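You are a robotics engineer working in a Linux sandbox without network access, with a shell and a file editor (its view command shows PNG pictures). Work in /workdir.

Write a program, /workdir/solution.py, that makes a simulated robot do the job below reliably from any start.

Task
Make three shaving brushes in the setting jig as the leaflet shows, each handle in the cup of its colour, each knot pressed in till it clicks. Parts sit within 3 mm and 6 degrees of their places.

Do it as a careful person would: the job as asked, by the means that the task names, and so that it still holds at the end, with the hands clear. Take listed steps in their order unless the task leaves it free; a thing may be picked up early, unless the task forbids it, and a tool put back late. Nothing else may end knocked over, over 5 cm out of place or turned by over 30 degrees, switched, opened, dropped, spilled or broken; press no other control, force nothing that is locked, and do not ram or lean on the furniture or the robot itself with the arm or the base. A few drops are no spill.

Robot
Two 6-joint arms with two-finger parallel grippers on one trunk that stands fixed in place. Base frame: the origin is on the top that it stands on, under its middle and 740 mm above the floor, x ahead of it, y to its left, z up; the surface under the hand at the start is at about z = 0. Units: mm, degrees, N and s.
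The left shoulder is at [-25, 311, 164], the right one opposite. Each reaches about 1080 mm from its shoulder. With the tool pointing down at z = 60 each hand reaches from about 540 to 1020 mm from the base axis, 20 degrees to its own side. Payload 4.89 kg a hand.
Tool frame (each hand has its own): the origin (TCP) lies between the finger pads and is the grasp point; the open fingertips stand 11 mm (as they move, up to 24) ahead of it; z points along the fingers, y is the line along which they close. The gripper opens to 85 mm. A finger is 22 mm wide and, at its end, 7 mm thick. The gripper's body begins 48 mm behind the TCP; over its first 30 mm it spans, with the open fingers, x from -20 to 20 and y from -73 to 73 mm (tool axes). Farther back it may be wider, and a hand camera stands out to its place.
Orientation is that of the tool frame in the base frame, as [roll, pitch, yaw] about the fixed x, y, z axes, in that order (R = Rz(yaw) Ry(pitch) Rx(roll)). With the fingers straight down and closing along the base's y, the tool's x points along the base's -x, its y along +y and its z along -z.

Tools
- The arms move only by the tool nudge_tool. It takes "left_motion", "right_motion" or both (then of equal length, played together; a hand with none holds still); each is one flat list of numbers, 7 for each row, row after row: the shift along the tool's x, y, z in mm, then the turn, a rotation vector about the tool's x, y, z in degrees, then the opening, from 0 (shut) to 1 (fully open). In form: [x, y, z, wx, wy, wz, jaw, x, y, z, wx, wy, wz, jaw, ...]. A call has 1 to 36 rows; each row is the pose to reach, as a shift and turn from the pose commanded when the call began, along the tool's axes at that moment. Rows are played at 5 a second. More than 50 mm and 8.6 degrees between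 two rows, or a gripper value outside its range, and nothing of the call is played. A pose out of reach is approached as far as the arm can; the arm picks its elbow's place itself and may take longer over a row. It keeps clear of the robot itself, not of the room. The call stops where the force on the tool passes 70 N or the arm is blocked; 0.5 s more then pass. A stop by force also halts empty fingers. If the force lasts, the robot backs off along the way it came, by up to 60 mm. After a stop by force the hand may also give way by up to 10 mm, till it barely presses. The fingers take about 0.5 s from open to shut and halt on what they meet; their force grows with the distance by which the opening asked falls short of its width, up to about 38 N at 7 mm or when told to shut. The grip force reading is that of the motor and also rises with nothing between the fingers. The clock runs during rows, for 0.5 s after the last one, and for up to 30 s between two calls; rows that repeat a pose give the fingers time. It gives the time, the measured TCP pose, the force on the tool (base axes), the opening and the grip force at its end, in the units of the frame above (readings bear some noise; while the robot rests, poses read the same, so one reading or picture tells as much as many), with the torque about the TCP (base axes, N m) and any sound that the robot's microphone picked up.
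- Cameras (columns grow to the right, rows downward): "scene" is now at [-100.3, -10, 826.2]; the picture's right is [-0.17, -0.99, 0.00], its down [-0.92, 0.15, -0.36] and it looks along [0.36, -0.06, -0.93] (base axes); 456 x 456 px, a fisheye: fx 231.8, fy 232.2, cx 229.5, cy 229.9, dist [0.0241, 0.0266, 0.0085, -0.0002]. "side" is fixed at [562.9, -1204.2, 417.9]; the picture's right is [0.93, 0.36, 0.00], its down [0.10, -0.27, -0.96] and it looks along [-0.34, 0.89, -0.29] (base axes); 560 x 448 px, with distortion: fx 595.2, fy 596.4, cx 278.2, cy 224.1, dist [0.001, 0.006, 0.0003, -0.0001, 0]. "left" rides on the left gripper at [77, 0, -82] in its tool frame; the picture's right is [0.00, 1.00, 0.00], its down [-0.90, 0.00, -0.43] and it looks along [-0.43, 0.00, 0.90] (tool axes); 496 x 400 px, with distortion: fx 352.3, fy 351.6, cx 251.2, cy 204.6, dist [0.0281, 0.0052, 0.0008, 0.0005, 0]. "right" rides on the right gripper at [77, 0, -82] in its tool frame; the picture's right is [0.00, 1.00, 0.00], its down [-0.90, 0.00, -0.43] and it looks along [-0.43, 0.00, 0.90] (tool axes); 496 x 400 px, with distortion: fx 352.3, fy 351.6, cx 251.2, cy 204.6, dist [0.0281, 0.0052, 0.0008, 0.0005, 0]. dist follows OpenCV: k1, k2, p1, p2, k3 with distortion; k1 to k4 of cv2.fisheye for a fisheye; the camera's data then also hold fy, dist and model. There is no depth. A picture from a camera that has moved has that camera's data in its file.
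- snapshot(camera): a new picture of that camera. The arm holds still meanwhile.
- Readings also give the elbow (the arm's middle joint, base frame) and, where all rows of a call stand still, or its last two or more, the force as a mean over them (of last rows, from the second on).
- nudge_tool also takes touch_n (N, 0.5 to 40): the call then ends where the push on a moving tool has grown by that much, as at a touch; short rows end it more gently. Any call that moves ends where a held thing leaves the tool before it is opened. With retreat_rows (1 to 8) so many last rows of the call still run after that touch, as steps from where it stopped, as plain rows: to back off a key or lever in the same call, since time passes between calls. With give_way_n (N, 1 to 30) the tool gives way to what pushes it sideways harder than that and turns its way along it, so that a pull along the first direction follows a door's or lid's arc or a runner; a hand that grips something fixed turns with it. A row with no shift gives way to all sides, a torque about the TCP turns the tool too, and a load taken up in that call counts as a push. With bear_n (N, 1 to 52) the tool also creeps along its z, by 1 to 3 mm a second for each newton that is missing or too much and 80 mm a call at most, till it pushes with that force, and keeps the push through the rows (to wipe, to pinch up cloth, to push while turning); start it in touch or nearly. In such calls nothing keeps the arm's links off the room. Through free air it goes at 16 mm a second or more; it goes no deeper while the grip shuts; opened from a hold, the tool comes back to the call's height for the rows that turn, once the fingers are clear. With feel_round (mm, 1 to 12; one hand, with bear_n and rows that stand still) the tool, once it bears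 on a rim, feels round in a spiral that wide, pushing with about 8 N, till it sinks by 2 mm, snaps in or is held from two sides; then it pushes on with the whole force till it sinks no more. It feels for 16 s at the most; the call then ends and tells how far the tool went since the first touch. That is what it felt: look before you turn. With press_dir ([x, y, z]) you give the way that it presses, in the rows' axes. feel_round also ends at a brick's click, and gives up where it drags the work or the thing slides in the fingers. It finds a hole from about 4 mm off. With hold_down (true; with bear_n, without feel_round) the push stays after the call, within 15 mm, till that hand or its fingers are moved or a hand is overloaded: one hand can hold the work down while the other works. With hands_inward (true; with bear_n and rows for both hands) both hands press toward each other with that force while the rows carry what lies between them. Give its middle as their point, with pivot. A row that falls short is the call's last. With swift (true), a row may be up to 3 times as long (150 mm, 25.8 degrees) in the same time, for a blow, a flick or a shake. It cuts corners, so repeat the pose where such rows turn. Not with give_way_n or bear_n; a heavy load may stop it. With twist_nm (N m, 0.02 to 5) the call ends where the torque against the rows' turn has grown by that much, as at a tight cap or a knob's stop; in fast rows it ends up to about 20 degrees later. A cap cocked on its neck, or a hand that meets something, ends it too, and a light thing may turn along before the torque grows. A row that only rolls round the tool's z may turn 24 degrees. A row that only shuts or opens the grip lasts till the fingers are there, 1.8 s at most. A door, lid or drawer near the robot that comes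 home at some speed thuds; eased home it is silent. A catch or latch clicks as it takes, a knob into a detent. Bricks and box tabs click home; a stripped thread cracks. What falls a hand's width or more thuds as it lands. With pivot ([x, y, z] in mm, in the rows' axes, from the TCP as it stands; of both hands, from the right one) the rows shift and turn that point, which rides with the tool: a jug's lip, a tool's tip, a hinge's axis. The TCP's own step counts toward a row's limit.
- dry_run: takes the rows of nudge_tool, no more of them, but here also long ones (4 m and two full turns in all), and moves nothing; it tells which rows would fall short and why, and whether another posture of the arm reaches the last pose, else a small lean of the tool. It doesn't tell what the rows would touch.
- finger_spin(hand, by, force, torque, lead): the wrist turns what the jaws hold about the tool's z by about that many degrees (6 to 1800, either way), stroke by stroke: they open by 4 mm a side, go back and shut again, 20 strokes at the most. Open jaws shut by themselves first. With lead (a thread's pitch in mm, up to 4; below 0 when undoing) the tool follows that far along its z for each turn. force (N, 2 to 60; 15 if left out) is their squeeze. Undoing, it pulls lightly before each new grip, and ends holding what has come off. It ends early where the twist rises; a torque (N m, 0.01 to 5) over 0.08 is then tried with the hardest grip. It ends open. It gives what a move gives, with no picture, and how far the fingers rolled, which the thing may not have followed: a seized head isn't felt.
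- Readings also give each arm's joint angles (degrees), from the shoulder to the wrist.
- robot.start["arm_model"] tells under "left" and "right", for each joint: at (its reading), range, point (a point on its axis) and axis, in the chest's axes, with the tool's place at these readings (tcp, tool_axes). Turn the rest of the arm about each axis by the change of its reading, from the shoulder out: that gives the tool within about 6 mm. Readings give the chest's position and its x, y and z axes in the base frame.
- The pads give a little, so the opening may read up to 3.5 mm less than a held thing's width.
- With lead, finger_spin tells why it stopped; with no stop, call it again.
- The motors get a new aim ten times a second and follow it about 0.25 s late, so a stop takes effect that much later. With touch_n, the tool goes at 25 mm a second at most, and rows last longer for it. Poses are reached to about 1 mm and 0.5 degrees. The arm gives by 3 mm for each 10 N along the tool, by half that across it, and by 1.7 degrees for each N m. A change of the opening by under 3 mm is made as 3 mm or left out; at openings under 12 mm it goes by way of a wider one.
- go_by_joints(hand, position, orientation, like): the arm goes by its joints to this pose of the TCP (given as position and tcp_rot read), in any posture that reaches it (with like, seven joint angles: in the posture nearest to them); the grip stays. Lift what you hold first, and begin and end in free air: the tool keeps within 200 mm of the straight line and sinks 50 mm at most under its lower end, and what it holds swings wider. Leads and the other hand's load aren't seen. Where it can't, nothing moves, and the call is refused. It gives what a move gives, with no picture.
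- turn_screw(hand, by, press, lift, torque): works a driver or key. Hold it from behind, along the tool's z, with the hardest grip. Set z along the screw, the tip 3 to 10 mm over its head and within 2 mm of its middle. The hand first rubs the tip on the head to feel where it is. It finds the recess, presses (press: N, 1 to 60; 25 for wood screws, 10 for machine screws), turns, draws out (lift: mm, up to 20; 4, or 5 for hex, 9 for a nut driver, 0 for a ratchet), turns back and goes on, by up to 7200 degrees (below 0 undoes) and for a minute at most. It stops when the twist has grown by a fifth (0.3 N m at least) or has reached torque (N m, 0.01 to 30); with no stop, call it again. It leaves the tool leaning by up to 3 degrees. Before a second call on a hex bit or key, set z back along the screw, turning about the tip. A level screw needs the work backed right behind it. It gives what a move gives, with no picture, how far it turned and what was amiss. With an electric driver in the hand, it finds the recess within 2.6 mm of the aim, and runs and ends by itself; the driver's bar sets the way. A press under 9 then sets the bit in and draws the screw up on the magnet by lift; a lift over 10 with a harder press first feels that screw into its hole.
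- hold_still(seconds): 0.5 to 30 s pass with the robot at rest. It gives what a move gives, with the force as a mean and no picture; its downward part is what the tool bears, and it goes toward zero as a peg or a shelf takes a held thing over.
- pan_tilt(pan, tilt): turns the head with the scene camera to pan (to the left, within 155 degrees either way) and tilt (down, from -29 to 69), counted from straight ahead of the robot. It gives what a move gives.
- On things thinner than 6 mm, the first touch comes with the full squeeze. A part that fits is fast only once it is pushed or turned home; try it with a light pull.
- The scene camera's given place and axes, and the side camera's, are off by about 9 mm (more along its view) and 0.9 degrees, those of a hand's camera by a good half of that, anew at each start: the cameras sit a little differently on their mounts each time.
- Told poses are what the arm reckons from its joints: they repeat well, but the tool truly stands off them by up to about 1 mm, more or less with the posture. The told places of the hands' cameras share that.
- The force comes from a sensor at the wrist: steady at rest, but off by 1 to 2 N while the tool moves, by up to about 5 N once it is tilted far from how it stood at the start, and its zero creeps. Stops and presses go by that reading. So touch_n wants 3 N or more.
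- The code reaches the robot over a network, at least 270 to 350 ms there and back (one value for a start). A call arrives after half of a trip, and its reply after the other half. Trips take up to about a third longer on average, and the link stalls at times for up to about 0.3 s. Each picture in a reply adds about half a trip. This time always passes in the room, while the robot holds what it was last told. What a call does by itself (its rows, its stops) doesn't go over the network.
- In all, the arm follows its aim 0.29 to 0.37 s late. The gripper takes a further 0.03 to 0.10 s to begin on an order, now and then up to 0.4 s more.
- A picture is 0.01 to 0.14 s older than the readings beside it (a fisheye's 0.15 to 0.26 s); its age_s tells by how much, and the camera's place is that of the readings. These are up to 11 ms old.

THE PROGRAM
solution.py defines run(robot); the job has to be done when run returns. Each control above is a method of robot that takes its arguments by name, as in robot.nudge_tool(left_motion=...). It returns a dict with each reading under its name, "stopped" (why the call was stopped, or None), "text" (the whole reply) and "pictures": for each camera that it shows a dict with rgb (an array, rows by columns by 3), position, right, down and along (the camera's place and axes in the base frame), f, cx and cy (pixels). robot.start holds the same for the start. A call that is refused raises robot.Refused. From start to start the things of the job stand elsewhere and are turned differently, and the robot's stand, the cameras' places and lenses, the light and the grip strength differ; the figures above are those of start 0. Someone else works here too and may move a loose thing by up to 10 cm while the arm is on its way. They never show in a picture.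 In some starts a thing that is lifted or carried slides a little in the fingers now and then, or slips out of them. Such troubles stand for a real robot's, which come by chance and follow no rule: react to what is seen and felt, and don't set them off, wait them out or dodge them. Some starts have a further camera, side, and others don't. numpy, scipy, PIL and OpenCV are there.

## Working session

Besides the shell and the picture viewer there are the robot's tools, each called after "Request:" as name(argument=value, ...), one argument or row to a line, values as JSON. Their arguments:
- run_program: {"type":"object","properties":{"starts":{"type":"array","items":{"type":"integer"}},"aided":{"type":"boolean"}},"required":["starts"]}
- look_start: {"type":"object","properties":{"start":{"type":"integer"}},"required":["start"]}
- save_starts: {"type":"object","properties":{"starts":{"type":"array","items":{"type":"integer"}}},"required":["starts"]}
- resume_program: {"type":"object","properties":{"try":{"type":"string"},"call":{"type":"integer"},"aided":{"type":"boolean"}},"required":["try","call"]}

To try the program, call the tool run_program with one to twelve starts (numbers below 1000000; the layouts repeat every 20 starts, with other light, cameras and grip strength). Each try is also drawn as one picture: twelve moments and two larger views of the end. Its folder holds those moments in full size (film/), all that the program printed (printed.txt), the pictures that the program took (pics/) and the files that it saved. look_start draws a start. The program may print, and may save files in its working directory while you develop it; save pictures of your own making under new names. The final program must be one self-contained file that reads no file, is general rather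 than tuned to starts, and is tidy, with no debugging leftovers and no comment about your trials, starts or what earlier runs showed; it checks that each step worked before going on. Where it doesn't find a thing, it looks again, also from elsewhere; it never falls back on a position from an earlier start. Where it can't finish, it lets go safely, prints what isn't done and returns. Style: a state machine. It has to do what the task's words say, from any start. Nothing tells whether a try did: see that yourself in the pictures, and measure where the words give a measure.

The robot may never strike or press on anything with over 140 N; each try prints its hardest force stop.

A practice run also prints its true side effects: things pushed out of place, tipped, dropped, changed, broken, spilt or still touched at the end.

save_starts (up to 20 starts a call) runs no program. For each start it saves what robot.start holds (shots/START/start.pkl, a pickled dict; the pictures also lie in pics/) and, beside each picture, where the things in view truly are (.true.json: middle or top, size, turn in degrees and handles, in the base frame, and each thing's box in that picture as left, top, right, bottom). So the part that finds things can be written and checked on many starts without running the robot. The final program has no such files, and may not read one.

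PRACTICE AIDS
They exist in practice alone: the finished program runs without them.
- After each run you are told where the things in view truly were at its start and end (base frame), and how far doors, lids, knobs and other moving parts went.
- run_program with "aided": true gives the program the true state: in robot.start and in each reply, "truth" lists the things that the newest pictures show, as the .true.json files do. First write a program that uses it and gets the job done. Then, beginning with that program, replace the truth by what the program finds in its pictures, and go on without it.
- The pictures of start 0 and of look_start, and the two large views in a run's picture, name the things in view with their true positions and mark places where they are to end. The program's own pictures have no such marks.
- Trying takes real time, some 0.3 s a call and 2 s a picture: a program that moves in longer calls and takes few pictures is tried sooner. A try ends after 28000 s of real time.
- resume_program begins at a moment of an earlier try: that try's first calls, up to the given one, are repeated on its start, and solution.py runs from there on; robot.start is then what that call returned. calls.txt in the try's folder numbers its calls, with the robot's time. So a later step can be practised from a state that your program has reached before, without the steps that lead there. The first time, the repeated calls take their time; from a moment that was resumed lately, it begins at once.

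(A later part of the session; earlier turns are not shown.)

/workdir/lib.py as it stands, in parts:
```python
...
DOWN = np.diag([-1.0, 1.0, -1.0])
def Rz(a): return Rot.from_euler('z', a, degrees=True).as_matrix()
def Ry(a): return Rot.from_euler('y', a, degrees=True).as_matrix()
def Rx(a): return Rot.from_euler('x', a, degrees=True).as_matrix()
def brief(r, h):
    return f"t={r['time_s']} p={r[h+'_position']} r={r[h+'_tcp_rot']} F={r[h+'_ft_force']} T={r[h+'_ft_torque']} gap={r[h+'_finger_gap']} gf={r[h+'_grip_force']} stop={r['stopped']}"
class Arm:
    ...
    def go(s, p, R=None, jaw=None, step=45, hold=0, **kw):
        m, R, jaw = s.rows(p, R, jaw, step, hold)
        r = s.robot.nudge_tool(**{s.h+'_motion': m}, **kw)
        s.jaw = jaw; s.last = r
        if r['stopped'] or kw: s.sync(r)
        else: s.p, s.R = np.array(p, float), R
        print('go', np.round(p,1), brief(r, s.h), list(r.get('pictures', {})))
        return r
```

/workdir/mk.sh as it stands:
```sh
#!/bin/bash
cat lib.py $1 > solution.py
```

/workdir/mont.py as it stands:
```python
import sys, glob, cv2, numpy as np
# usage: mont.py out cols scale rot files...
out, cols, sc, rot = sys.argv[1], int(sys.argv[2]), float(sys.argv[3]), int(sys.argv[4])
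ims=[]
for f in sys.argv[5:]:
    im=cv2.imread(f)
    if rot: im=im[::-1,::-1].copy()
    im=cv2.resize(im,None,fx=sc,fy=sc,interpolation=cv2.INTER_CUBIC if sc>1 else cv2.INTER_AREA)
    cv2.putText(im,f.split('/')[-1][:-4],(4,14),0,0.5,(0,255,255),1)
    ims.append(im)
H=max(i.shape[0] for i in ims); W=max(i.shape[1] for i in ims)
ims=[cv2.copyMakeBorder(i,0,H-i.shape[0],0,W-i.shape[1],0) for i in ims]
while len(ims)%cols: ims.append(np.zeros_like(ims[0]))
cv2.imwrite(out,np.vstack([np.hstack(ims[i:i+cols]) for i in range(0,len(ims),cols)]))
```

View /workdir/v/a.png

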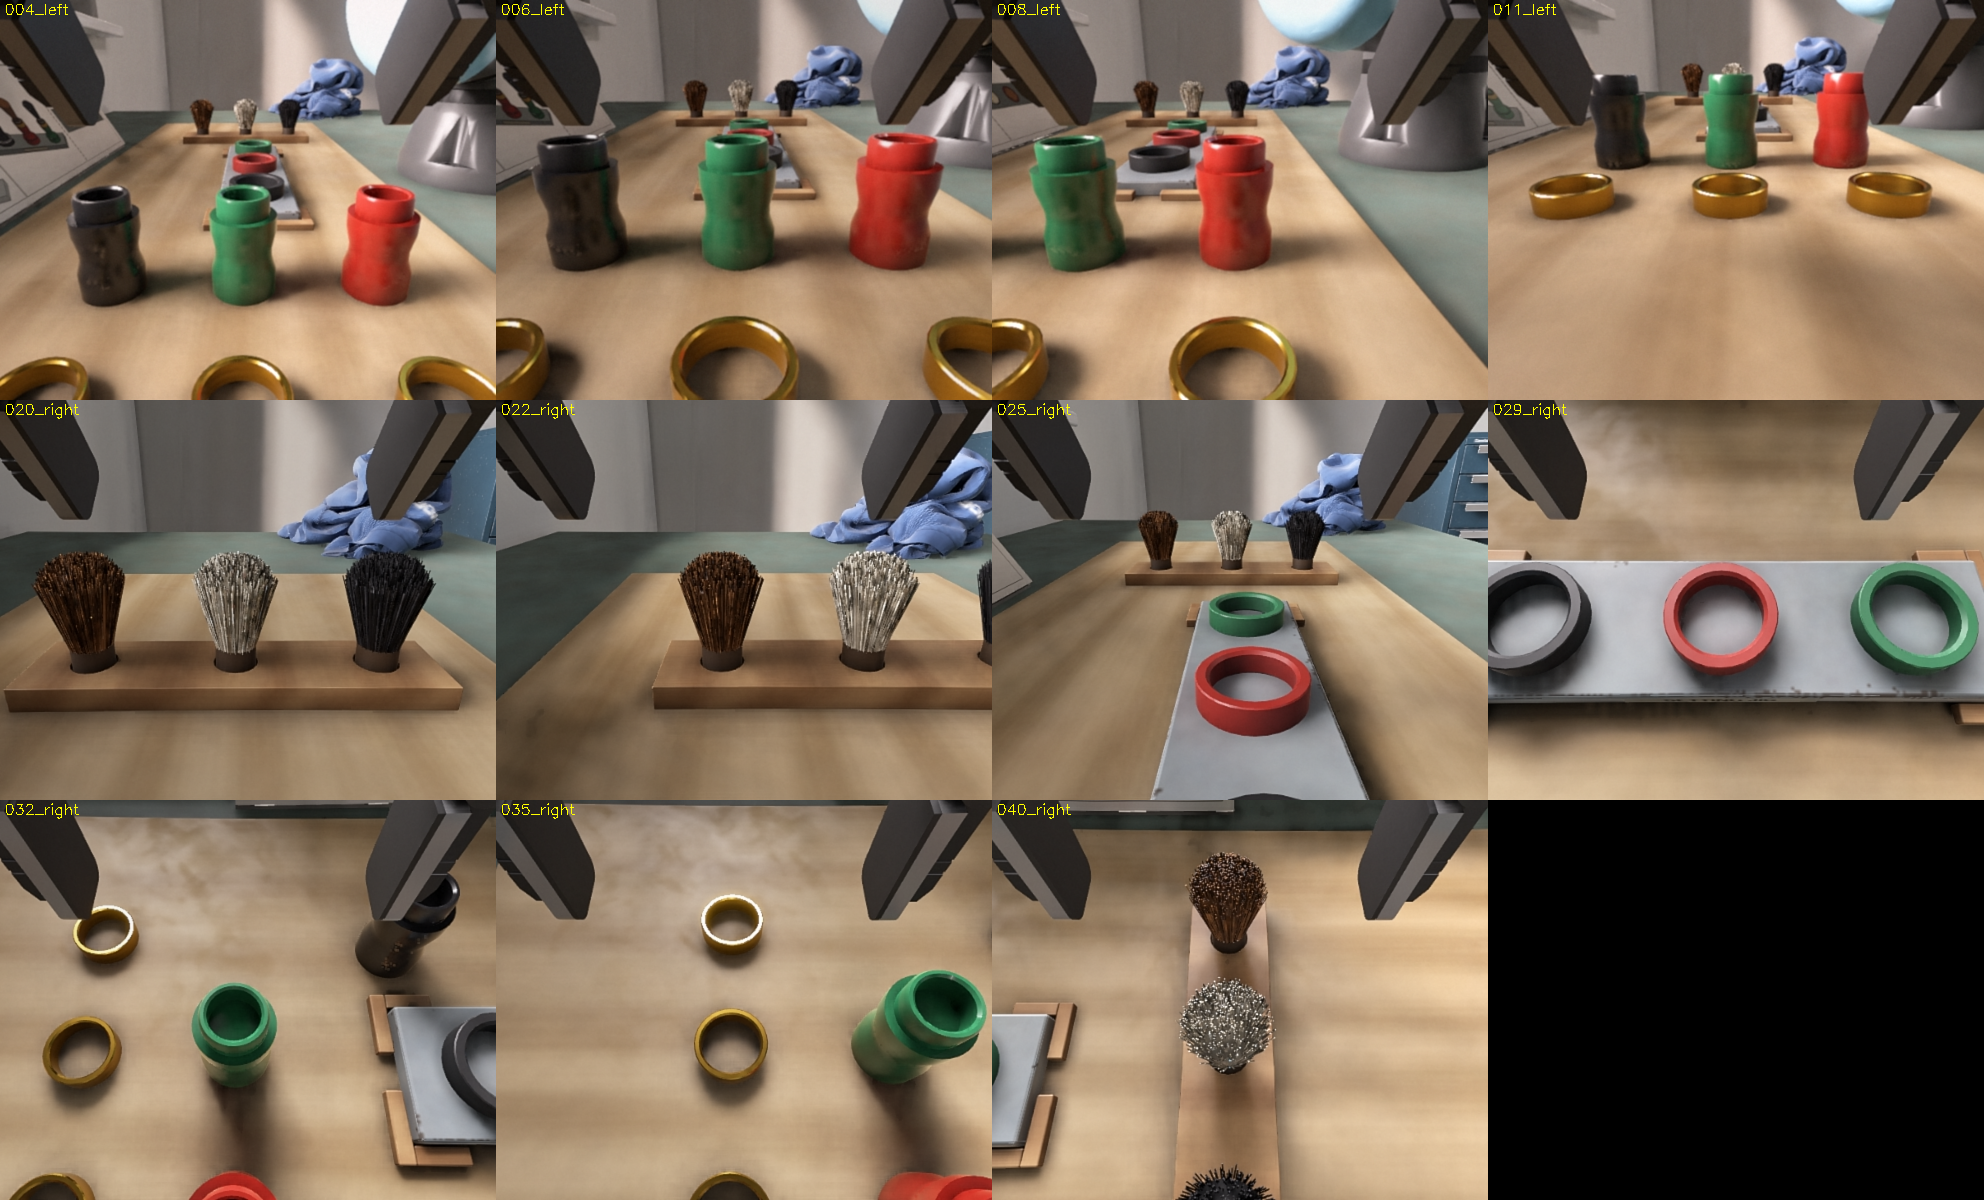

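```bash
cd /workdir; cat > geo.py <<'E'
import pickle, numpy as np, cv2
def project(pic, P):
    d = np.asarray(P, float) - pic['position']
    z = d @ pic['along']; x = d @ pic['right'] / z; y = d @ pic['down'] / z
    k1,k2,p1,p2,k3 = pic['dist']; r2 = x*x+y*y; g = 1+k1*r2+k2*r2*r2+k3*r2**3
    xd = x*g+2*p1*x*y+p2*(r2+2*x*x); yd = y*g+p1*(r2+2*y*y)+2*p2*x*y
    return np.stack([pic['f']*xd+pic['cx'], pic['fy']*yd+pic['cy']], -1)
def rect(pic, o, a, b, ra, rb, s=8, grid=5):
    A = np.arange(ra[0], ra[1], 1/s); B = np.arange(rb[1], rb[0], -1/s)
    P = np.array(o,float) + A[None,:,None]*np.array(a,float) + B[:,None,None]*np.array(b,float)
    uv = project(pic, P).astype(np.float32)
    im = cv2.remap(pic['rgb'], uv[...,0], uv[...,1], cv2.INTER_CUBIC)[:,:,::-1].copy()
    ov = im.copy()
    for t in range(int(np.ceil(ra[0]/grid))*grid, int(ra[1]), grid):
        x = int((t-ra[0])*s); cv2.line(ov,(x,0),(x,im.shape[0]),(255,255,0),1)
    for t in range(int(np.ceil(rb[0]/grid))*grid, int(rb[1]), grid):
        y = int((rb[1]-t)*s); cv2.line(ov,(0,y),(im.shape[1],y),(255,255,0),1)
    im = cv2.addWeighted(im,.75,ov,.25,0)
    for t in range(int(np.ceil(ra[0]/10))*10, int(ra[1]), 10): cv2.putText(im,str(t),(int((t-ra[0])*s)-8,12),0,.4,(0,255,255),1)
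    for t in range(int(np.ceil(rb[0]/10))*10, int(rb[1]), 10): cv2.putText(im,str(t),(0,int((rb[1]-t)*s)+4),0,.4,(0,255,255),1)
    return im
if __name__=='__main__':
    S = {t: list(r['pictures'].values())[0] for t, r in pickle.load(open('runs/003_start1/shots.pkl','rb'))}
    a = [rect(S['h2'],[320,-180,0],[1,0,0],[0,0,1],(-30,30),(-5,85)), rect(S['c1'],[320,-180,0],[1,0,0],[0,0,1],(-30,30),(-5,85)),
         rect(S['k1'],[320,-595,0],[1,0,0],[0,0,1],(-30,30),(-5,85)), rect(S['j1'],[320,-595,0],[1,0,0],[0,0,1],(-30,30),(-5,85))]
    b = [rect(S['h4'],[320,-180,64.5],[1,0,0],[0,1,0],(-30,30),(-30,30)), rect(S['c2'],[320,-105,19.5],[1,0,0],[0,1,0],(-30,30),(-30,30)),
         rect(S['j2'],[310,-380,33],[1,0,0],[0,1,0],(-30,30),(-30,30)), rect(S['j1'],[310,-380,0],[1,0,0],[0,0,1],(-30,30),(-5,55))]
    cv2.imwrite('v/a.png', np.vstack([np.hstack(a), np.hstack(b)]))
E
python3 geo.py
```

```text
(no output)
```

View /workdir/v/a.png

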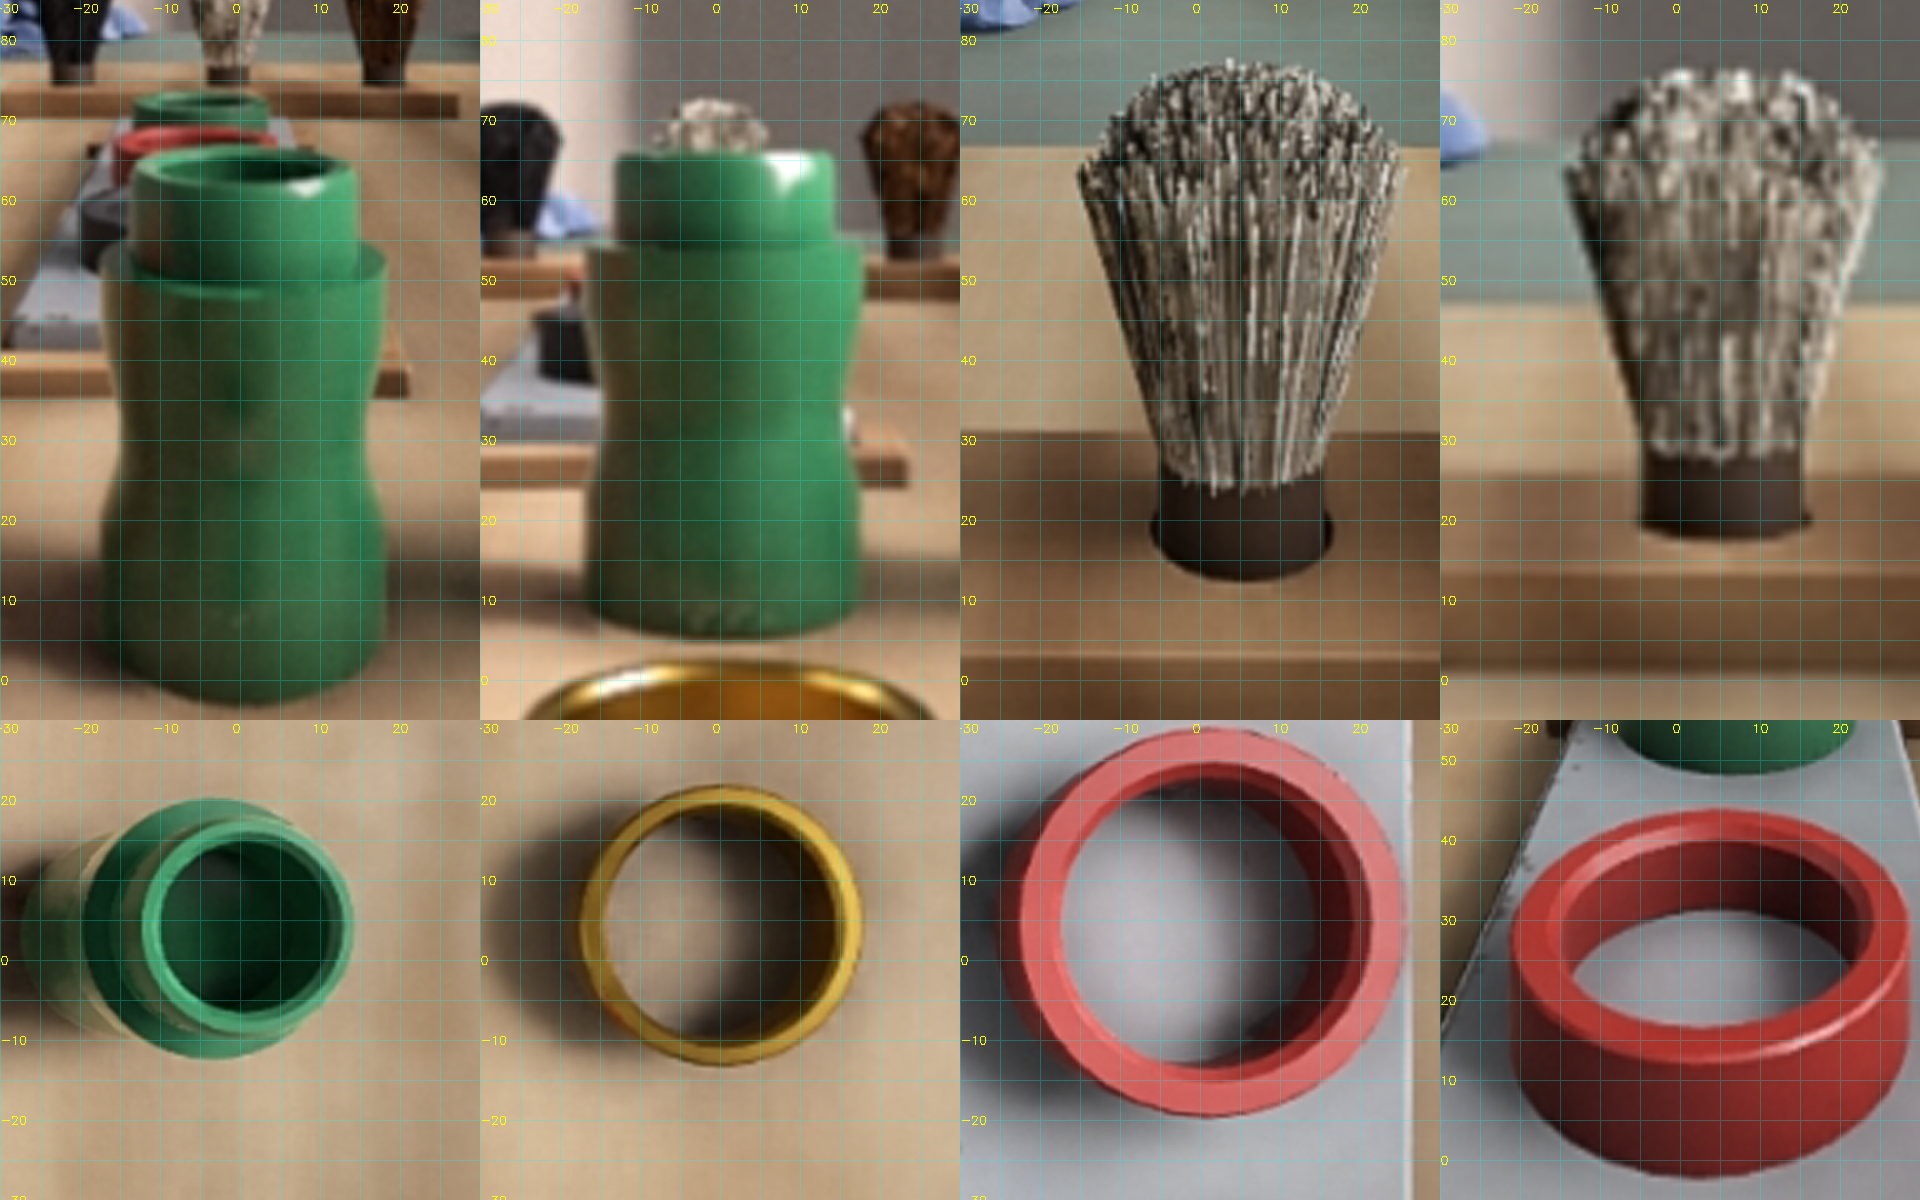

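```bash
cd /workdir; cat > e3.py <<'E'
def run(robot):
    R = Arm(robot, 'right'); L = Arm(robot, 'left')
    shots = []
    def snap(tag, cam='right'):
        r = robot.snapshot(camera=cam); shots.append((tag, r, R.last))
        print('SNAP', tag, [(t['name'], t['centre'], t.get('tilt')) for t in (r['truth']['things'] if isinstance(r['truth'], dict) else r['truth']) if 'board' not in t['name'] and 'leaf' not in t['name'] and 'shirt' not in t['name']])
        return r['truth']['things'] if isinstance(r['truth'], dict) else r['truth']
    def fine(p):
        p = np.array(p, float)
        for k in range(3):
            e = p - np.array(R.last['right_position'])
            if np.linalg.norm(e) < 0.25: break
            R.go(R.p + e, hold=1)
    def extra(r):
        print('   ', [l for l in r['text'].split('\n') if not l.startswith(('left', 'right_', 'chest', 'head', 'time'))])
    L.go([420, 150, 330], DOWN)
    R.go([R.p[0], R.p[1], 330], DOWN)
    R.go([400, -500, 250], DOWN)
    cups = {'black': (310, -310), 'red': (310, -380), 'green': (310, -450)}
    def pick(name, xy, zg, zl, jaw):
        R.go([*xy, zl], DOWN, jaw=jaw)
        T = [t for t in snap('pre '+name) if t['name'] == name]
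        T.sort(key=lambda t: np.hypot(t['centre'][0]-xy[0], t['centre'][1]-xy[1]))
        xy = T[0]['centre'][:2]
        R.go([*xy, zl], DOWN)
        R.go([*xy, zg], hold=1); fine([*xy, zg])
        snap('at '+name)
        extra(R.go(R.p, jaw=0, hold=2))
        snap('grip '+name)
        extra(R.go([*xy, zl]))
        snap('lift '+name)
    for c, xy in [('red', (250, -180))]:
        pick(c+' handle', xy, 52, 130, 0.7)
        R.go([*cups[c], 130]); R.go([*cups[c], 82], hold=1); fine([*cups[c], 82]); snap('over')
        extra(R.go([*cups[c], 58], touch_n=5, step=5)); snap('in')
        R.go(R.p, jaw=0.6, hold=1); R.go([*cups[c], 130]); snap('done')
        pick('brass collar', (250, -105), 33, 120, 0.7)
        R.go([*cups[c], 130]); R.go([*cups[c], 106], hold=1); fine([*cups[c], 106]); snap('over')
        extra(R.go([*cups[c], 83], touch_n=5, step=5)); snap('in')
        R.go(R.p, jaw=0.6, hold=1); R.go([*cups[c], 170]); snap('done')
        pick('brown bristle knot', (390, -595), 68, 160, 0.7)
        R.go([*cups[c], 160]); R.go([*cups[c], 141], hold=1); fine([*cups[c], 141]); snap('over')
        extra(R.go([*cups[c], 110], touch_n=5, step=3)); snap('in')
        for k in range(8):
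            extra(R.go(R.p - [0, 0, 2], hold=2))
            if R.last['right_ft_force'][2] > 35: break
        snap('pressed')
        R.go(R.p, jaw=0.7, hold=1); R.go([*cups[c], 190]); snap('done')
    pickle.dump(shots, open('shots.pkl', 'wb'))
    print('\n'*3000)
E
./mk.sh e3.py
```

```text
(no output)
```

Request:
run_program(
  starts=[0],
  aided=true,
)

```text
start 0: the program ran to its end; ended at 102 s after 80 calls; force stops 0; side effects: none; picture: runs/004_start0/film.png
truly, at the start (base frame, mm): black handle middle [390.0, -180.0, 37.0], turned -90.0 degrees; brass collar middle [250.0, -105.0, 14.0], turned -90.0 degrees; red handle middle [250.0, -180.0, 37.0], turned -90.0 degrees; brass collar middle [320.0, -105.0, 14.0], turned -90.0 degrees; green handle middle [320.0, -180.0, 37.0], turned -90.0 degrees; brass collar middle [390.0, -105.0, 14.0], turned -90.0 degrees; white bristle knot middle [320.0, -595.0, 42.0], turned -90.0 degrees; brown bristle knot middle [390.0, -595.0, 42.0], turned -90.0 degrees; black bristle knot middle [250.0, -595.0, 42.0], turned -90.0 degrees; leaflet middle [610.0, -345.0, 133.0], turned -91.0 degrees; blue work t-shirt middle [107.0, -1003.0, 44.0], its own corners (two of the hem, then the upper outer ends) [[116.0, -1097.0, 3.0], [89.0, -993.0, 2.0], [236.0, -1084.0, 12.0], [48.0, -1072.0, 1.0]], the middle of its top edge [140.0, -893.0, 5.0], 12% lying open; setting jig middle [310.0, -380.0, 21.0], turned -90.0 degrees; shaving brush kit board middle [335.0, -380.0, 11.0], turned -90.0 degrees
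truly, at the end (base frame, mm): black handle middle [390.0, -180.0, 37.0], turned -90.0 degrees; brass collar middle [311.0, -380.0, 70.0], turned -88.0 degrees; red handle middle [311.0, -380.0, 49.0], turned -90.0 degrees; brass collar middle [320.0, -105.0, 14.0], turned -90.0 degrees; green handle middle [320.0, -180.0, 37.0], turned -90.0 degrees; brass collar middle [390.0, -105.0, 14.0], turned -90.0 degrees; white bristle knot middle [320.0, -595.0, 42.0], turned -90.0 degrees; brown bristle knot middle [311.0, -380.0, 98.0], turned -90.0 degrees; black bristle knot middle [250.0, -595.0, 42.0], turned -90.0 degrees; setting jig middle [310.0, -380.0, 21.0], turned -90.0 degrees; shaving brush kit board middle [335.0, -380.0, 11.0], turned -90.0 degrees; leaflet middle [610.0, -345.0, 133.0], turned -91.0 degrees
```

```bash
cd /workdir; grep -v '^$' runs/004_start0/printed.txt | grep -v SNAP | grep -v '^    \[\]' | sed 's/ T=\[[^]]*\]//; s/stop=None \[\]//' | cut -c1-230 | tail -n +4;  P=runs/004_start0/pics; F=$(ls $P/*right.png | tail -n +2); python3 mont.py v/a.png 6 0.65 1 $F
```

```text
go [ 250 -180  130] t=8.4 p=[249.6, -180.0, 129.9] r=[-179.8, 0.0, -180.0] F=[-0.3, 0.0, 0.2] gap=60.0 gf=0.1 
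go [ 250. -180.  130.] t=9.9 p=[250.0, -180.1, 130.0] r=[-179.9, 0.0, -180.0] F=[-0.2, 0.0, 0.3] gap=60.0 gf=0.0 
go [ 250. -180.   52.] t=11.4 p=[249.9, -180.4, 51.8] r=[-179.8, -0.1, -180.0] F=[-0.5, 0.2, 0.2] gap=60.0 gf=0.1 
go [ 250.1 -179.6   52.2] t=12.8 p=[250.1, -179.4, 51.5] r=[-179.9, 0.0, -180.0] F=[-0.3, 0.3, 0.4] gap=60.0 gf=0.0 
go [ 250.  -180.2   52.7] t=14.1 p=[250.1, -180.4, 52.7] r=[-179.9, 0.0, -180.0] F=[-0.1, 0.4, 0.4] gap=60.0 gf=0.1 
go [ 249.9 -179.8   52. ] t=15.4 p=[250.1, -180.4, 51.6] r=[-179.9, 0.0, -180.0] F=[0.2, 0.4, 0.2] gap=60.0 gf=0.1 
go [ 249.9 -179.8   52. ] t=17.6 p=[250.1, -179.7, 51.8] r=[-179.9, 0.0, -180.0] F=[0.3, 0.2, 0.7] gap=33.6 gf=38.0 
    ["right joints allow a turn about the tool's z of: [150.0, -200.0]"]
go [ 250. -180.  130.] t=19.4 p=[249.9, -180.7, 129.8] r=[-179.9, -0.1, -180.0] F=[0.6, 0.2, -0.3] gap=33.6 gf=38.2 
    ["right joints allow a turn about the tool's z of: [150.0, -200.0]"]
go [ 310 -380  130] t=21.8 p=[309.8, -380.0, 129.9] r=[-179.9, -0.1, -180.0] F=[0.1, 0.6, 0.0] gap=33.6 gf=37.8 
go [ 310 -380   82] t=23.3 p=[309.4, -380.2, 81.9] r=[-179.9, 0.0, -180.0] F=[0.6, 0.5, 0.2] gap=33.6 gf=37.6 
go [ 310.6 -379.8   82.1] t=24.6 p=[310.5, -380.5, 81.9] r=[-179.9, -0.1, -180.0] F=[0.5, 0.1, -0.1] gap=33.6 gf=37.8 
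go [ 310.1 -379.3   82.2] t=26.0 p=[310.7, -379.6, 81.5] r=[-179.9, -0.1, -180.0] F=[0.5, 0.2, 0.0] gap=33.6 gf=37.8 
go [ 309.4 -379.7   82.7] t=27.3 p=[309.4, -380.0, 82.5] r=[-179.9, -0.1, -180.0] F=[0.2, 1.1, -0.2] gap=33.6 gf=37.7 
go [ 310 -380   58] t=29.7 p=[310.2, -380.2, 63.9] r=[-179.9, 0.0, -180.0] F=[0.6, 0.0, 1.5] gap=33.6 gf=37.3 stop=stopped in row 5 (right hand): the force on the tool changed by as much as was asked; the commanded pose now lies o
    ["right joints allow a turn about the tool's z of: [190.0, -150.0]", "stopped in row 5 (right hand): the force on the tool changed by as much as was asked; the commanded pose now lies on the row's line, as far along as the too
go [ 310.2 -380.2   63.9] t=31.7 p=[309.9, -380.1, 63.9] r=[-179.9, 0.0, -180.0] F=[0.2, 0.1, 0.5] gap=50.8 gf=0.0 
go [ 310 -380  130] t=33.0 p=[309.5, -380.0, 130.3] r=[-179.9, 0.1, -180.0] F=[0.3, 0.9, 0.5] gap=50.8 gf=0.0 
go [ 250 -105  120] t=35.8 p=[249.6, -104.6, 120.2] r=[-179.5, 0.1, -180.0] F=[0.8, 0.4, 0.5] gap=60.0 gf=0.0 
go [ 250. -105.  120.] t=37.4 p=[249.8, -104.6, 120.3] r=[-179.8, 0.0, -180.0] F=[0.2, 0.2, 0.7] gap=60.0 gf=0.1 
go [ 250. -105.   33.] t=38.9 p=[249.5, -104.9, 33.2] r=[-179.8, 0.0, -180.0] F=[0.7, 0.2, 0.9] gap=60.0 gf=0.0 
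go [ 250.5 -105.1   32.8] t=40.2 p=[250.3, -105.1, 33.1] r=[-179.8, 0.0, -180.0] F=[0.2, 0.2, 0.7] gap=60.0 gf=0.1 
go [ 250.2 -105.    32.7] t=41.5 p=[250.2, -105.1, 33.2] r=[-179.8, 0.0, -180.0] F=[0.1, 0.2, 0.6] gap=60.0 gf=0.0 
go [ 250.  -104.9   32.5] t=42.9 p=[249.4, -104.3, 32.2] r=[-179.8, 0.0, -180.0] F=[0.1, 0.5, 0.7] gap=60.0 gf=0.2 
go [ 250.  -104.9   32.5] t=45.2 p=[249.6, -104.4, 32.3] r=[-179.8, 0.0, -180.0] F=[0.1, 0.5, 0.9] gap=33.6 gf=37.6 
    ["right joints allow a turn about the tool's z of: [130.0, -210.0]"]
go [ 250. -105.  120.] t=47.0 p=[250.1, -105.4, 120.2] r=[-179.9, 0.0, 179.9] F=[0.5, 0.1, -0.5] gap=33.6 gf=37.4 
    ["right joints allow a turn about the tool's z of: [130.0, -210.0]"]
go [ 310 -380  130] t=49.8 p=[309.5, -380.0, 129.7] r=[180.0, 0.0, -180.0] F=[0.3, 0.5, 0.1] gap=33.6 gf=37.7 
go [ 310 -380  106] t=51.1 p=[308.8, -379.9, 105.9] r=[-179.9, 0.0, -180.0] F=[0.8, 0.5, 0.3] gap=33.6 gf=37.7 
go [ 311.2 -380.1  106.1] t=52.4 p=[311.0, -380.3, 105.7] r=[-179.9, 0.0, -180.0] F=[0.6, 0.6, 0.1] gap=33.6 gf=37.6 
go [ 310.2 -379.8  106.4] t=53.8 p=[309.9, -380.0, 105.9] r=[-179.9, 0.0, -180.0] F=[0.4, 0.6, 0.3] gap=33.6 gf=38.0 
go [ 310 -380   83] t=56.2 p=[310.7, -380.3, 87.1] r=[180.0, 0.0, -180.0] F=[0.3, 0.9, 1.5] gap=33.6 gf=38.0 stop=stopped in row 5 (right hand): the force on the tool changed by as much as was asked; the commanded pose now lies on
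    ["right joints allow a turn about the tool's z of: [190.0, -150.0]", "stopped in row 5 (right hand): the force on the tool changed by as much as was asked; the commanded pose now lies on the row's line, as far along as the too
go [ 310.7 -380.3   87.1] t=58.2 p=[309.6, -380.0, 87.3] r=[-179.9, 0.0, -180.0] F=[0.3, 0.6, 0.6] gap=51.2 gf=0.0 
go [ 310 -380  170] t=59.5 p=[308.5, -379.9, 169.5] r=[-179.9, 0.1, -180.0] F=[1.0, 1.0, 0.2] gap=51.2 gf=0.1 
go [ 390 -595  160] t=62.1 p=[388.6, -594.9, 159.4] r=[179.8, -0.1, -180.0] F=[0.2, 0.4, 0.7] gap=59.2 gf=0.0 
go [ 390. -595.  160.] t=63.7 p=[388.7, -594.4, 159.5] r=[-180.0, 0.0, -180.0] F=[0.1, 0.8, 0.6] gap=59.2 gf=0.1 
go [ 390. -595.   68.] t=65.4 p=[388.6, -594.3, 67.4] r=[-180.0, 0.0, -180.0] F=[0.5, 0.3, 0.0] gap=59.2 gf=0.0 
go [ 391.4 -595.7   68.6] t=66.8 p=[390.5, -595.5, 68.5] r=[-180.0, 0.0, -180.0] F=[0.6, 0.8, -0.2] gap=59.2 gf=0.1 
go [ 390.9 -595.2   68.1] t=68.1 p=[389.8, -594.6, 67.6] r=[-180.0, 0.0, -180.0] F=[0.6, 0.8, 0.0] gap=59.2 gf=0.1 
go [ 391.1 -595.6   68.5] t=69.4 p=[389.9, -594.6, 68.4] r=[-180.0, 0.0, -180.0] F=[0.5, 0.8, 0.2] gap=59.2 gf=0.1 
go [ 391.1 -595.6   68.5] t=72.0 p=[390.1, -594.7, 68.8] r=[-180.0, 0.0, -180.0] F=[-0.2, 0.8, 3.0] gap=35.6 gf=38.1 
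    ["right joints allow a turn about the tool's z of: [220.0, -120.0]"]
go [ 390. -595.  160.] t=74.0 p=[388.9, -594.6, 159.5] r=[-180.0, 0.0, -180.0] F=[-0.3, 0.8, -0.2] gap=35.6 gf=38.0 
    ["right joints allow a turn about the tool's z of: [220.0, -120.0]"]
go [ 310 -380  160] t=76.5 p=[308.9, -379.2, 160.2] r=[-179.9, 0.1, 179.9] F=[0.7, 0.7, 0.4] gap=35.6 gf=38.1 
go [ 310 -380  141] t=77.9 p=[309.0, -379.3, 140.8] r=[-179.9, 0.0, -180.0] F=[0.7, 0.1, 0.4] gap=35.6 gf=37.8 
go [ 311.  -380.7  141.2] t=79.2 p=[309.9, -380.4, 141.1] r=[-179.9, 0.0, -180.0] F=[0.7, 0.4, 0.1] gap=35.6 gf=38.1 
go [ 311.1 -380.3  141.1] t=80.5 p=[309.9, -380.4, 141.1] r=[-179.9, 0.0, -180.0] F=[0.7, 0.3, 0.2] gap=35.6 gf=37.7 
go [ 311.2 -379.9  141. ] t=81.9 p=[309.8, -379.5, 140.8] r=[-179.9, 0.0, -180.0] F=[0.4, 0.1, 0.3] gap=35.6 gf=37.3 
go [ 310 -380  110] t=84.6 p=[309.7, -379.6, 126.0] r=[-179.9, 0.1, -180.0] F=[0.6, 0.1, 1.3] gap=35.6 gf=37.6 stop=stopped in row 8 (right hand): the force on the tool changed by as much as was asked; the commanded pose now lies 
    ["right joints allow a turn about the tool's z of: [190.0, -150.0]", "stopped in row 8 (right hand): the force on the tool changed by as much as was asked; the commanded pose now lies on the row's line, as far along as the too
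go [ 309.7 -379.6  124. ] t=86.6 p=[309.9, -379.7, 125.8] r=[-179.9, 0.0, -180.0] F=[-0.3, 0.5, 5.6] gap=35.6 gf=37.2 
    ["right joints allow a turn about the tool's z of: [190.0, -150.0]"]
go [ 309.7 -379.6  122. ] t=88.1 p=[310.1, -379.8, 125.7] r=[-179.9, 0.2, -180.0] F=[0.0, 0.5, 11.3] gap=35.6 gf=37.7 
    ["right joints allow a turn about the tool's z of: [190.0, -150.0]"]
go [ 309.7 -379.6  120. ] t=89.6 p=[310.4, -379.9, 125.9] r=[-179.9, 0.2, -180.0] F=[0.3, 0.4, 16.3] gap=35.6 gf=38.2 
    ["right joints allow a turn about the tool's z of: [190.0, -150.0]"]
go [ 309.7 -379.6  118. ] t=91.2 p=[310.6, -380.1, 124.9] r=[-179.9, 0.2, -180.0] F=[-1.0, 0.8, 20.3] gap=35.6 gf=37.9 
    ["right joints allow a turn about the tool's z of: [190.0, -150.0]", 'heard: snap']
go [ 309.7 -379.6  116. ] t=92.7 p=[311.1, -380.2, 124.8] r=[-179.9, 0.2, -180.0] F=[-1.6, 1.3, 25.2] gap=35.6 gf=37.6 
    ["right joints allow a turn about the tool's z of: [190.0, -150.0]"]
go [ 309.7 -379.6  114. ] t=94.2 p=[311.0, -380.3, 124.8] r=[-179.9, 0.4, -180.0] F=[-0.5, 1.1, 26.7] gap=35.6 gf=37.7 
    ["right joints allow a turn about the tool's z of: [190.0, -150.0]"]
go [ 309.7 -379.6  112. ] t=95.8 p=[311.3, -380.4, 124.6] r=[-179.9, 0.5, -180.0] F=[-1.2, 1.8, 32.6] gap=35.6 gf=37.8 
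    ["right joints allow a turn about the tool's z of: [190.0, -150.0]"]
go [ 309.7 -379.6  110. ] t=97.3 p=[312.0, -380.3, 124.0] r=[-179.7, 0.5, 180.0] F=[-2.0, 0.7, 35.7] gap=35.6 gf=37.5 
    ["right joints allow a turn about the tool's z of: [190.0, -150.0]"]
go [ 309.7 -379.6  110. ] t=100.1 p=[311.6, -380.1, 124.3] r=[-179.7, 0.5, 180.0] F=[0.4, 0.9, 0.3] gap=59.2 gf=0.1 
go [ 310 -380  190] t=101.5 p=[310.2, -379.7, 189.9] r=[179.8, 0.2, 179.9] F=[0.3, 0.8, 0.1] gap=59.2 gf=0.0 
```

View /workdir/v/a.png

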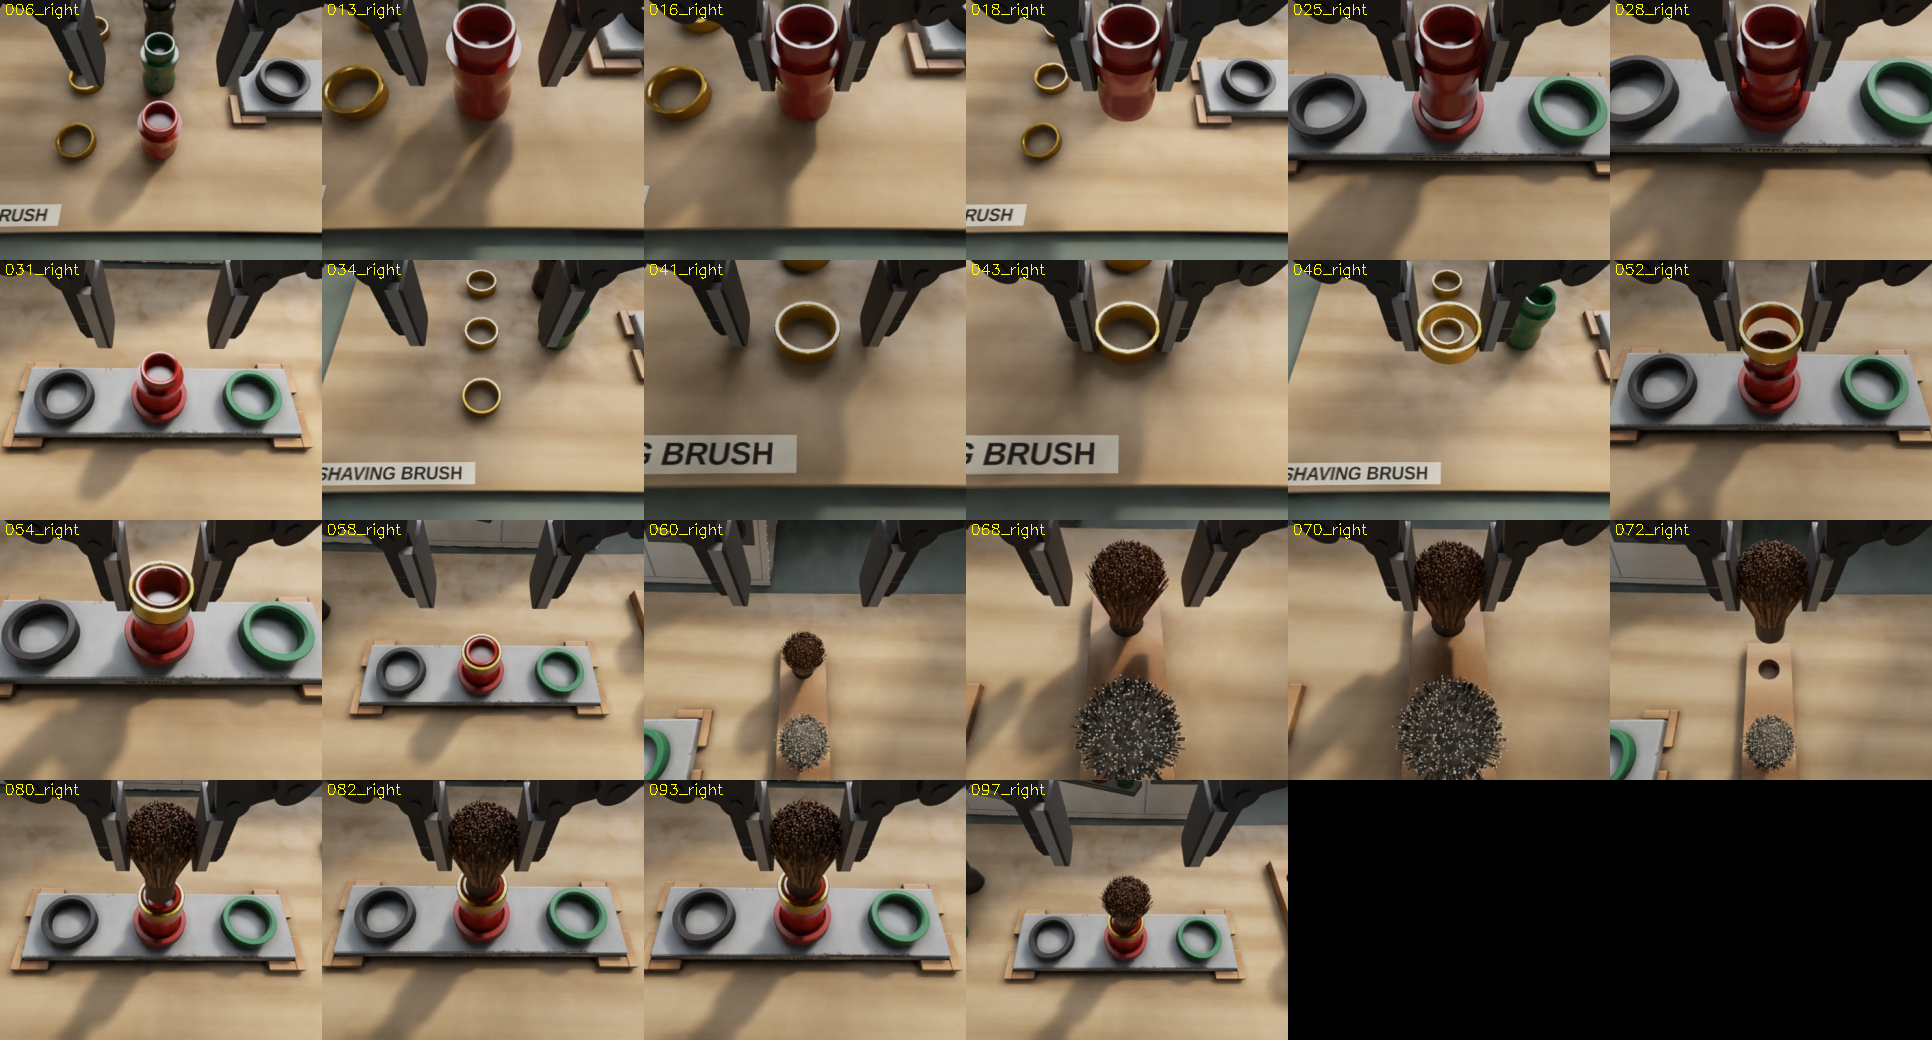

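```bash
cd /workdir; sed -i "s/        print('go', np.round(p,1), brief(r, s.h), list(r.get('pictures', {})))/        LOG.append(f\"go {np.round(p,1)} {brief(r, s.h)[:260]} {[l for l in r['text'].split(chr(10)) if l.startswith('heard')]}\")/; s/^DOWN = /LOG = []\nDOWN = /" lib.py
cat > e4.py <<'E'
def run(robot):
    try:
        job(robot)
    finally:
        open('log.txt', 'w').write('\n'.join(LOG))
        pickle.dump(SHOTS, open('shots.pkl', 'wb'))
SHOTS = []
def job(robot):
    R = Arm(robot, 'right'); L = Arm(robot, 'left')
    def snap(tag, cam='right'):
        r = robot.snapshot(camera=cam); SHOTS.append((tag, r, R.last))
        T = r['truth']['things'] if isinstance(r['truth'], dict) else r['truth']
        LOG.append(f"SNAP {tag} " + str([(t['name'], t['centre'], t.get('tilt')) for t in T if 'board' not in t['name'] and 'leaf' not in t['name'] and 'shirt' not in t['name']]))
        return T
    def fine(p):
        p = np.array(p, float)
        for k in range(2):
            e = p - np.array(R.last['right_position'])
            if np.linalg.norm(e[:2]) < 0.5: break
            R.go(R.p + e*[0.7,0.7,0], hold=1)
    def near(T, name, xy):
        T = [t for t in T if t['name'] == name]
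        T.sort(key=lambda t: np.hypot(t['centre'][0]-xy[0], t['centre'][1]-xy[1]))
        return T[0] if T else None
    def view(pt, dist, yaw, pitch, roll=0):
        Rt = Rz(yaw) @ Rx(roll) @ Ry(pitch) @ DOWN
        R.go(np.array(pt) - Rt @ (np.array([77, 0, -82]) + dist*np.array([-0.43, 0, 0.903])), Rt, jaw=1, hold=1)
    L.go([420, 200, 330], DOWN)
    R.go([R.p[0], R.p[1], 330], DOWN)
    R.go([400, -600, 300], DOWN)
    for y in (-600, -380, -160):
        view((345, y, 9), 350, 0, 20); T = snap('survey')
    R.go([400, -380, 300], DOWN); snap('scene', 'scene')
    R.go([430, -380, 210], Ry(-30) @ DOWN); snap('leaf')
    for d, yaw, pitch, roll in [(250, 0, 0, 0), (250, 70, 0, 0), (250, 0, 25, 0), (250, -70, 0, 0), (190, 0, 10, 0), (250, 0, 10, 25), (250, 0, 10, -25)]:
        view((310, -380, 33), d, yaw, pitch, roll); snap('cal')
    R.go([340, -380, 180], DOWN)
    cups = {'black': (310, -310), 'red': (310, -380), 'green': (310, -450)}
    def pick(name, xy, zg, zl, zc):
        R.go([R.p[0], R.p[1], max(zc, R.p[2])]); R.go([*xy, max(zc, R.p[2])], DOWN, jaw=0.75)
        for k in range(4):
            R.go([*xy, zl], DOWN, hold=1)
            t = near(snap('pre '+name), name, xy)
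            if t is None: 
                R.go([xy[0]-20, xy[1], 250]); t = near(snap('search '+name), name, xy)
                print('search', name, t and t['centre'])
            moved = np.hypot(t['centre'][0]-xy[0], t['centre'][1]-xy[1])
            if moved > 2: print('MOVED', name, xy, t['centre'], t['tilt'], R.last['time_s'])
            xy = t['centre'][:2]
            if moved < 2: break
        R.go([*xy, zg], hold=1, touch_n=6, step=5); fine([*xy, zg])
        t = near(snap('at '+name), name, xy)
        if t is None or np.hypot(t['centre'][0]-xy[0], t['centre'][1]-xy[1]) > 2: print('LATE MOVE', name, t)
        R.go(R.p, jaw=0, hold=2)
        r = R.go([*xy, zc])
        if r['stopped']: print('STOP', name, r['stopped'])
        return xy
    def inhand(tag, name, dz):
        p = np.array(R.last['right_position'])
        t = near(snap(tag+' '+name), name, p)
        off = np.round(np.array(t['centre']) - p - [0, 0, dz], 1) if t else None
        if t is None or np.abs(off).max() > 2 or t['tilt'] > 1 or R.last['right_finger_gap'] < 30:
            print('SLIP', tag, name, off, t and t['tilt'], R.last['right_finger_gap'], R.last['time_s'])
        return t, off
    def do(name, xy, c, zg, zl, zc, zmid, zover, zin, press=False):
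        pick(name, xy, zg, zl, zc)
        t, off = inhand('lift', name, zmid-zg)
        if R.last['right_finger_gap'] < 20: R.go(R.p, jaw=1); snap('lost'); R.go(R.p+[-20,0,100]); snap('lost'); return
        cx, cy = cups[c]
        r = R.go([cx+50, cy, zc], hold=1)
        if r['stopped']: print('STOP', name, r['stopped'])
        t, off = inhand('standoff', name, zmid-zg)
        if R.last['right_finger_gap'] < 20: R.go(R.p, jaw=1); snap('lost'); R.go(R.p+[-20,0,100]); snap('lost'); return
        R.go([cx, cy, zc]); R.go([cx, cy, zover+5], hold=1); fine([cx, cy, zover+5])
        t, off = inhand('over', name, zmid-zg)
        if R.last['right_finger_gap'] < 20: R.go(R.p, jaw=1); snap('lost'); R.go(R.p+[-20,0,100]); snap('lost'); return
        if abs(off[0]) > 1.5: R.go(R.p - [off[0], 0, 0], hold=1)
        R.go([R.p[0], R.p[1], zin-6], touch_n=5, step=4)
        z = R.p[2]; heard = None
        if press:
            for k in range(6):
                r = R.go(R.p - [0, 0, 2.5], hold=2)
                if 'heard' in r['text']: heard = (r['right_ft_force'][2], r['right_position'][2], [l for l in r['text'].split('\n') if l.startswith('heard')]); break
            R.go([R.p[0], R.p[1], r['right_position'][2]])
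        R.go(R.p, jaw=0.65, hold=1); R.go([cx, cy, zin+70]); t = near(snap('done '+name), name, (cx, cy))
        LOG.append(f'RESULT {name} {z - zin:.1f} {heard} {t and (t["centre"], t["tilt"])}')
        if abs(z - zin) > 1.5 or (press and not heard): print(LOG[-1])
    for c, xy in [('green', (320, -180)), ('red', (250, -180)), ('black', (390, -180))]:
        do(c+' handle', xy, c, 52, 120, 140, 37, 82, 64)
    for c, xy in [('green', (250, -105)), ('red', (320, -105)), ('black', (390, -105))]:
        do('brass collar', xy, c, 33, 95, 125, 14, 106, 88)
    for c, k, xy in [('black', 'white', (320, -595)), ('red', 'brown', (390, -595)), ('green', 'black', (250, -595))]:
        do(k+' bristle knot', xy, c, 68, 130, 160 if c == 'black' else 205, 42, 141, 125.7, True)
    R.go([340, -380, 260], jaw=1); snap('final')
E
./mk.sh e4.py
```

```text
(no output)
```

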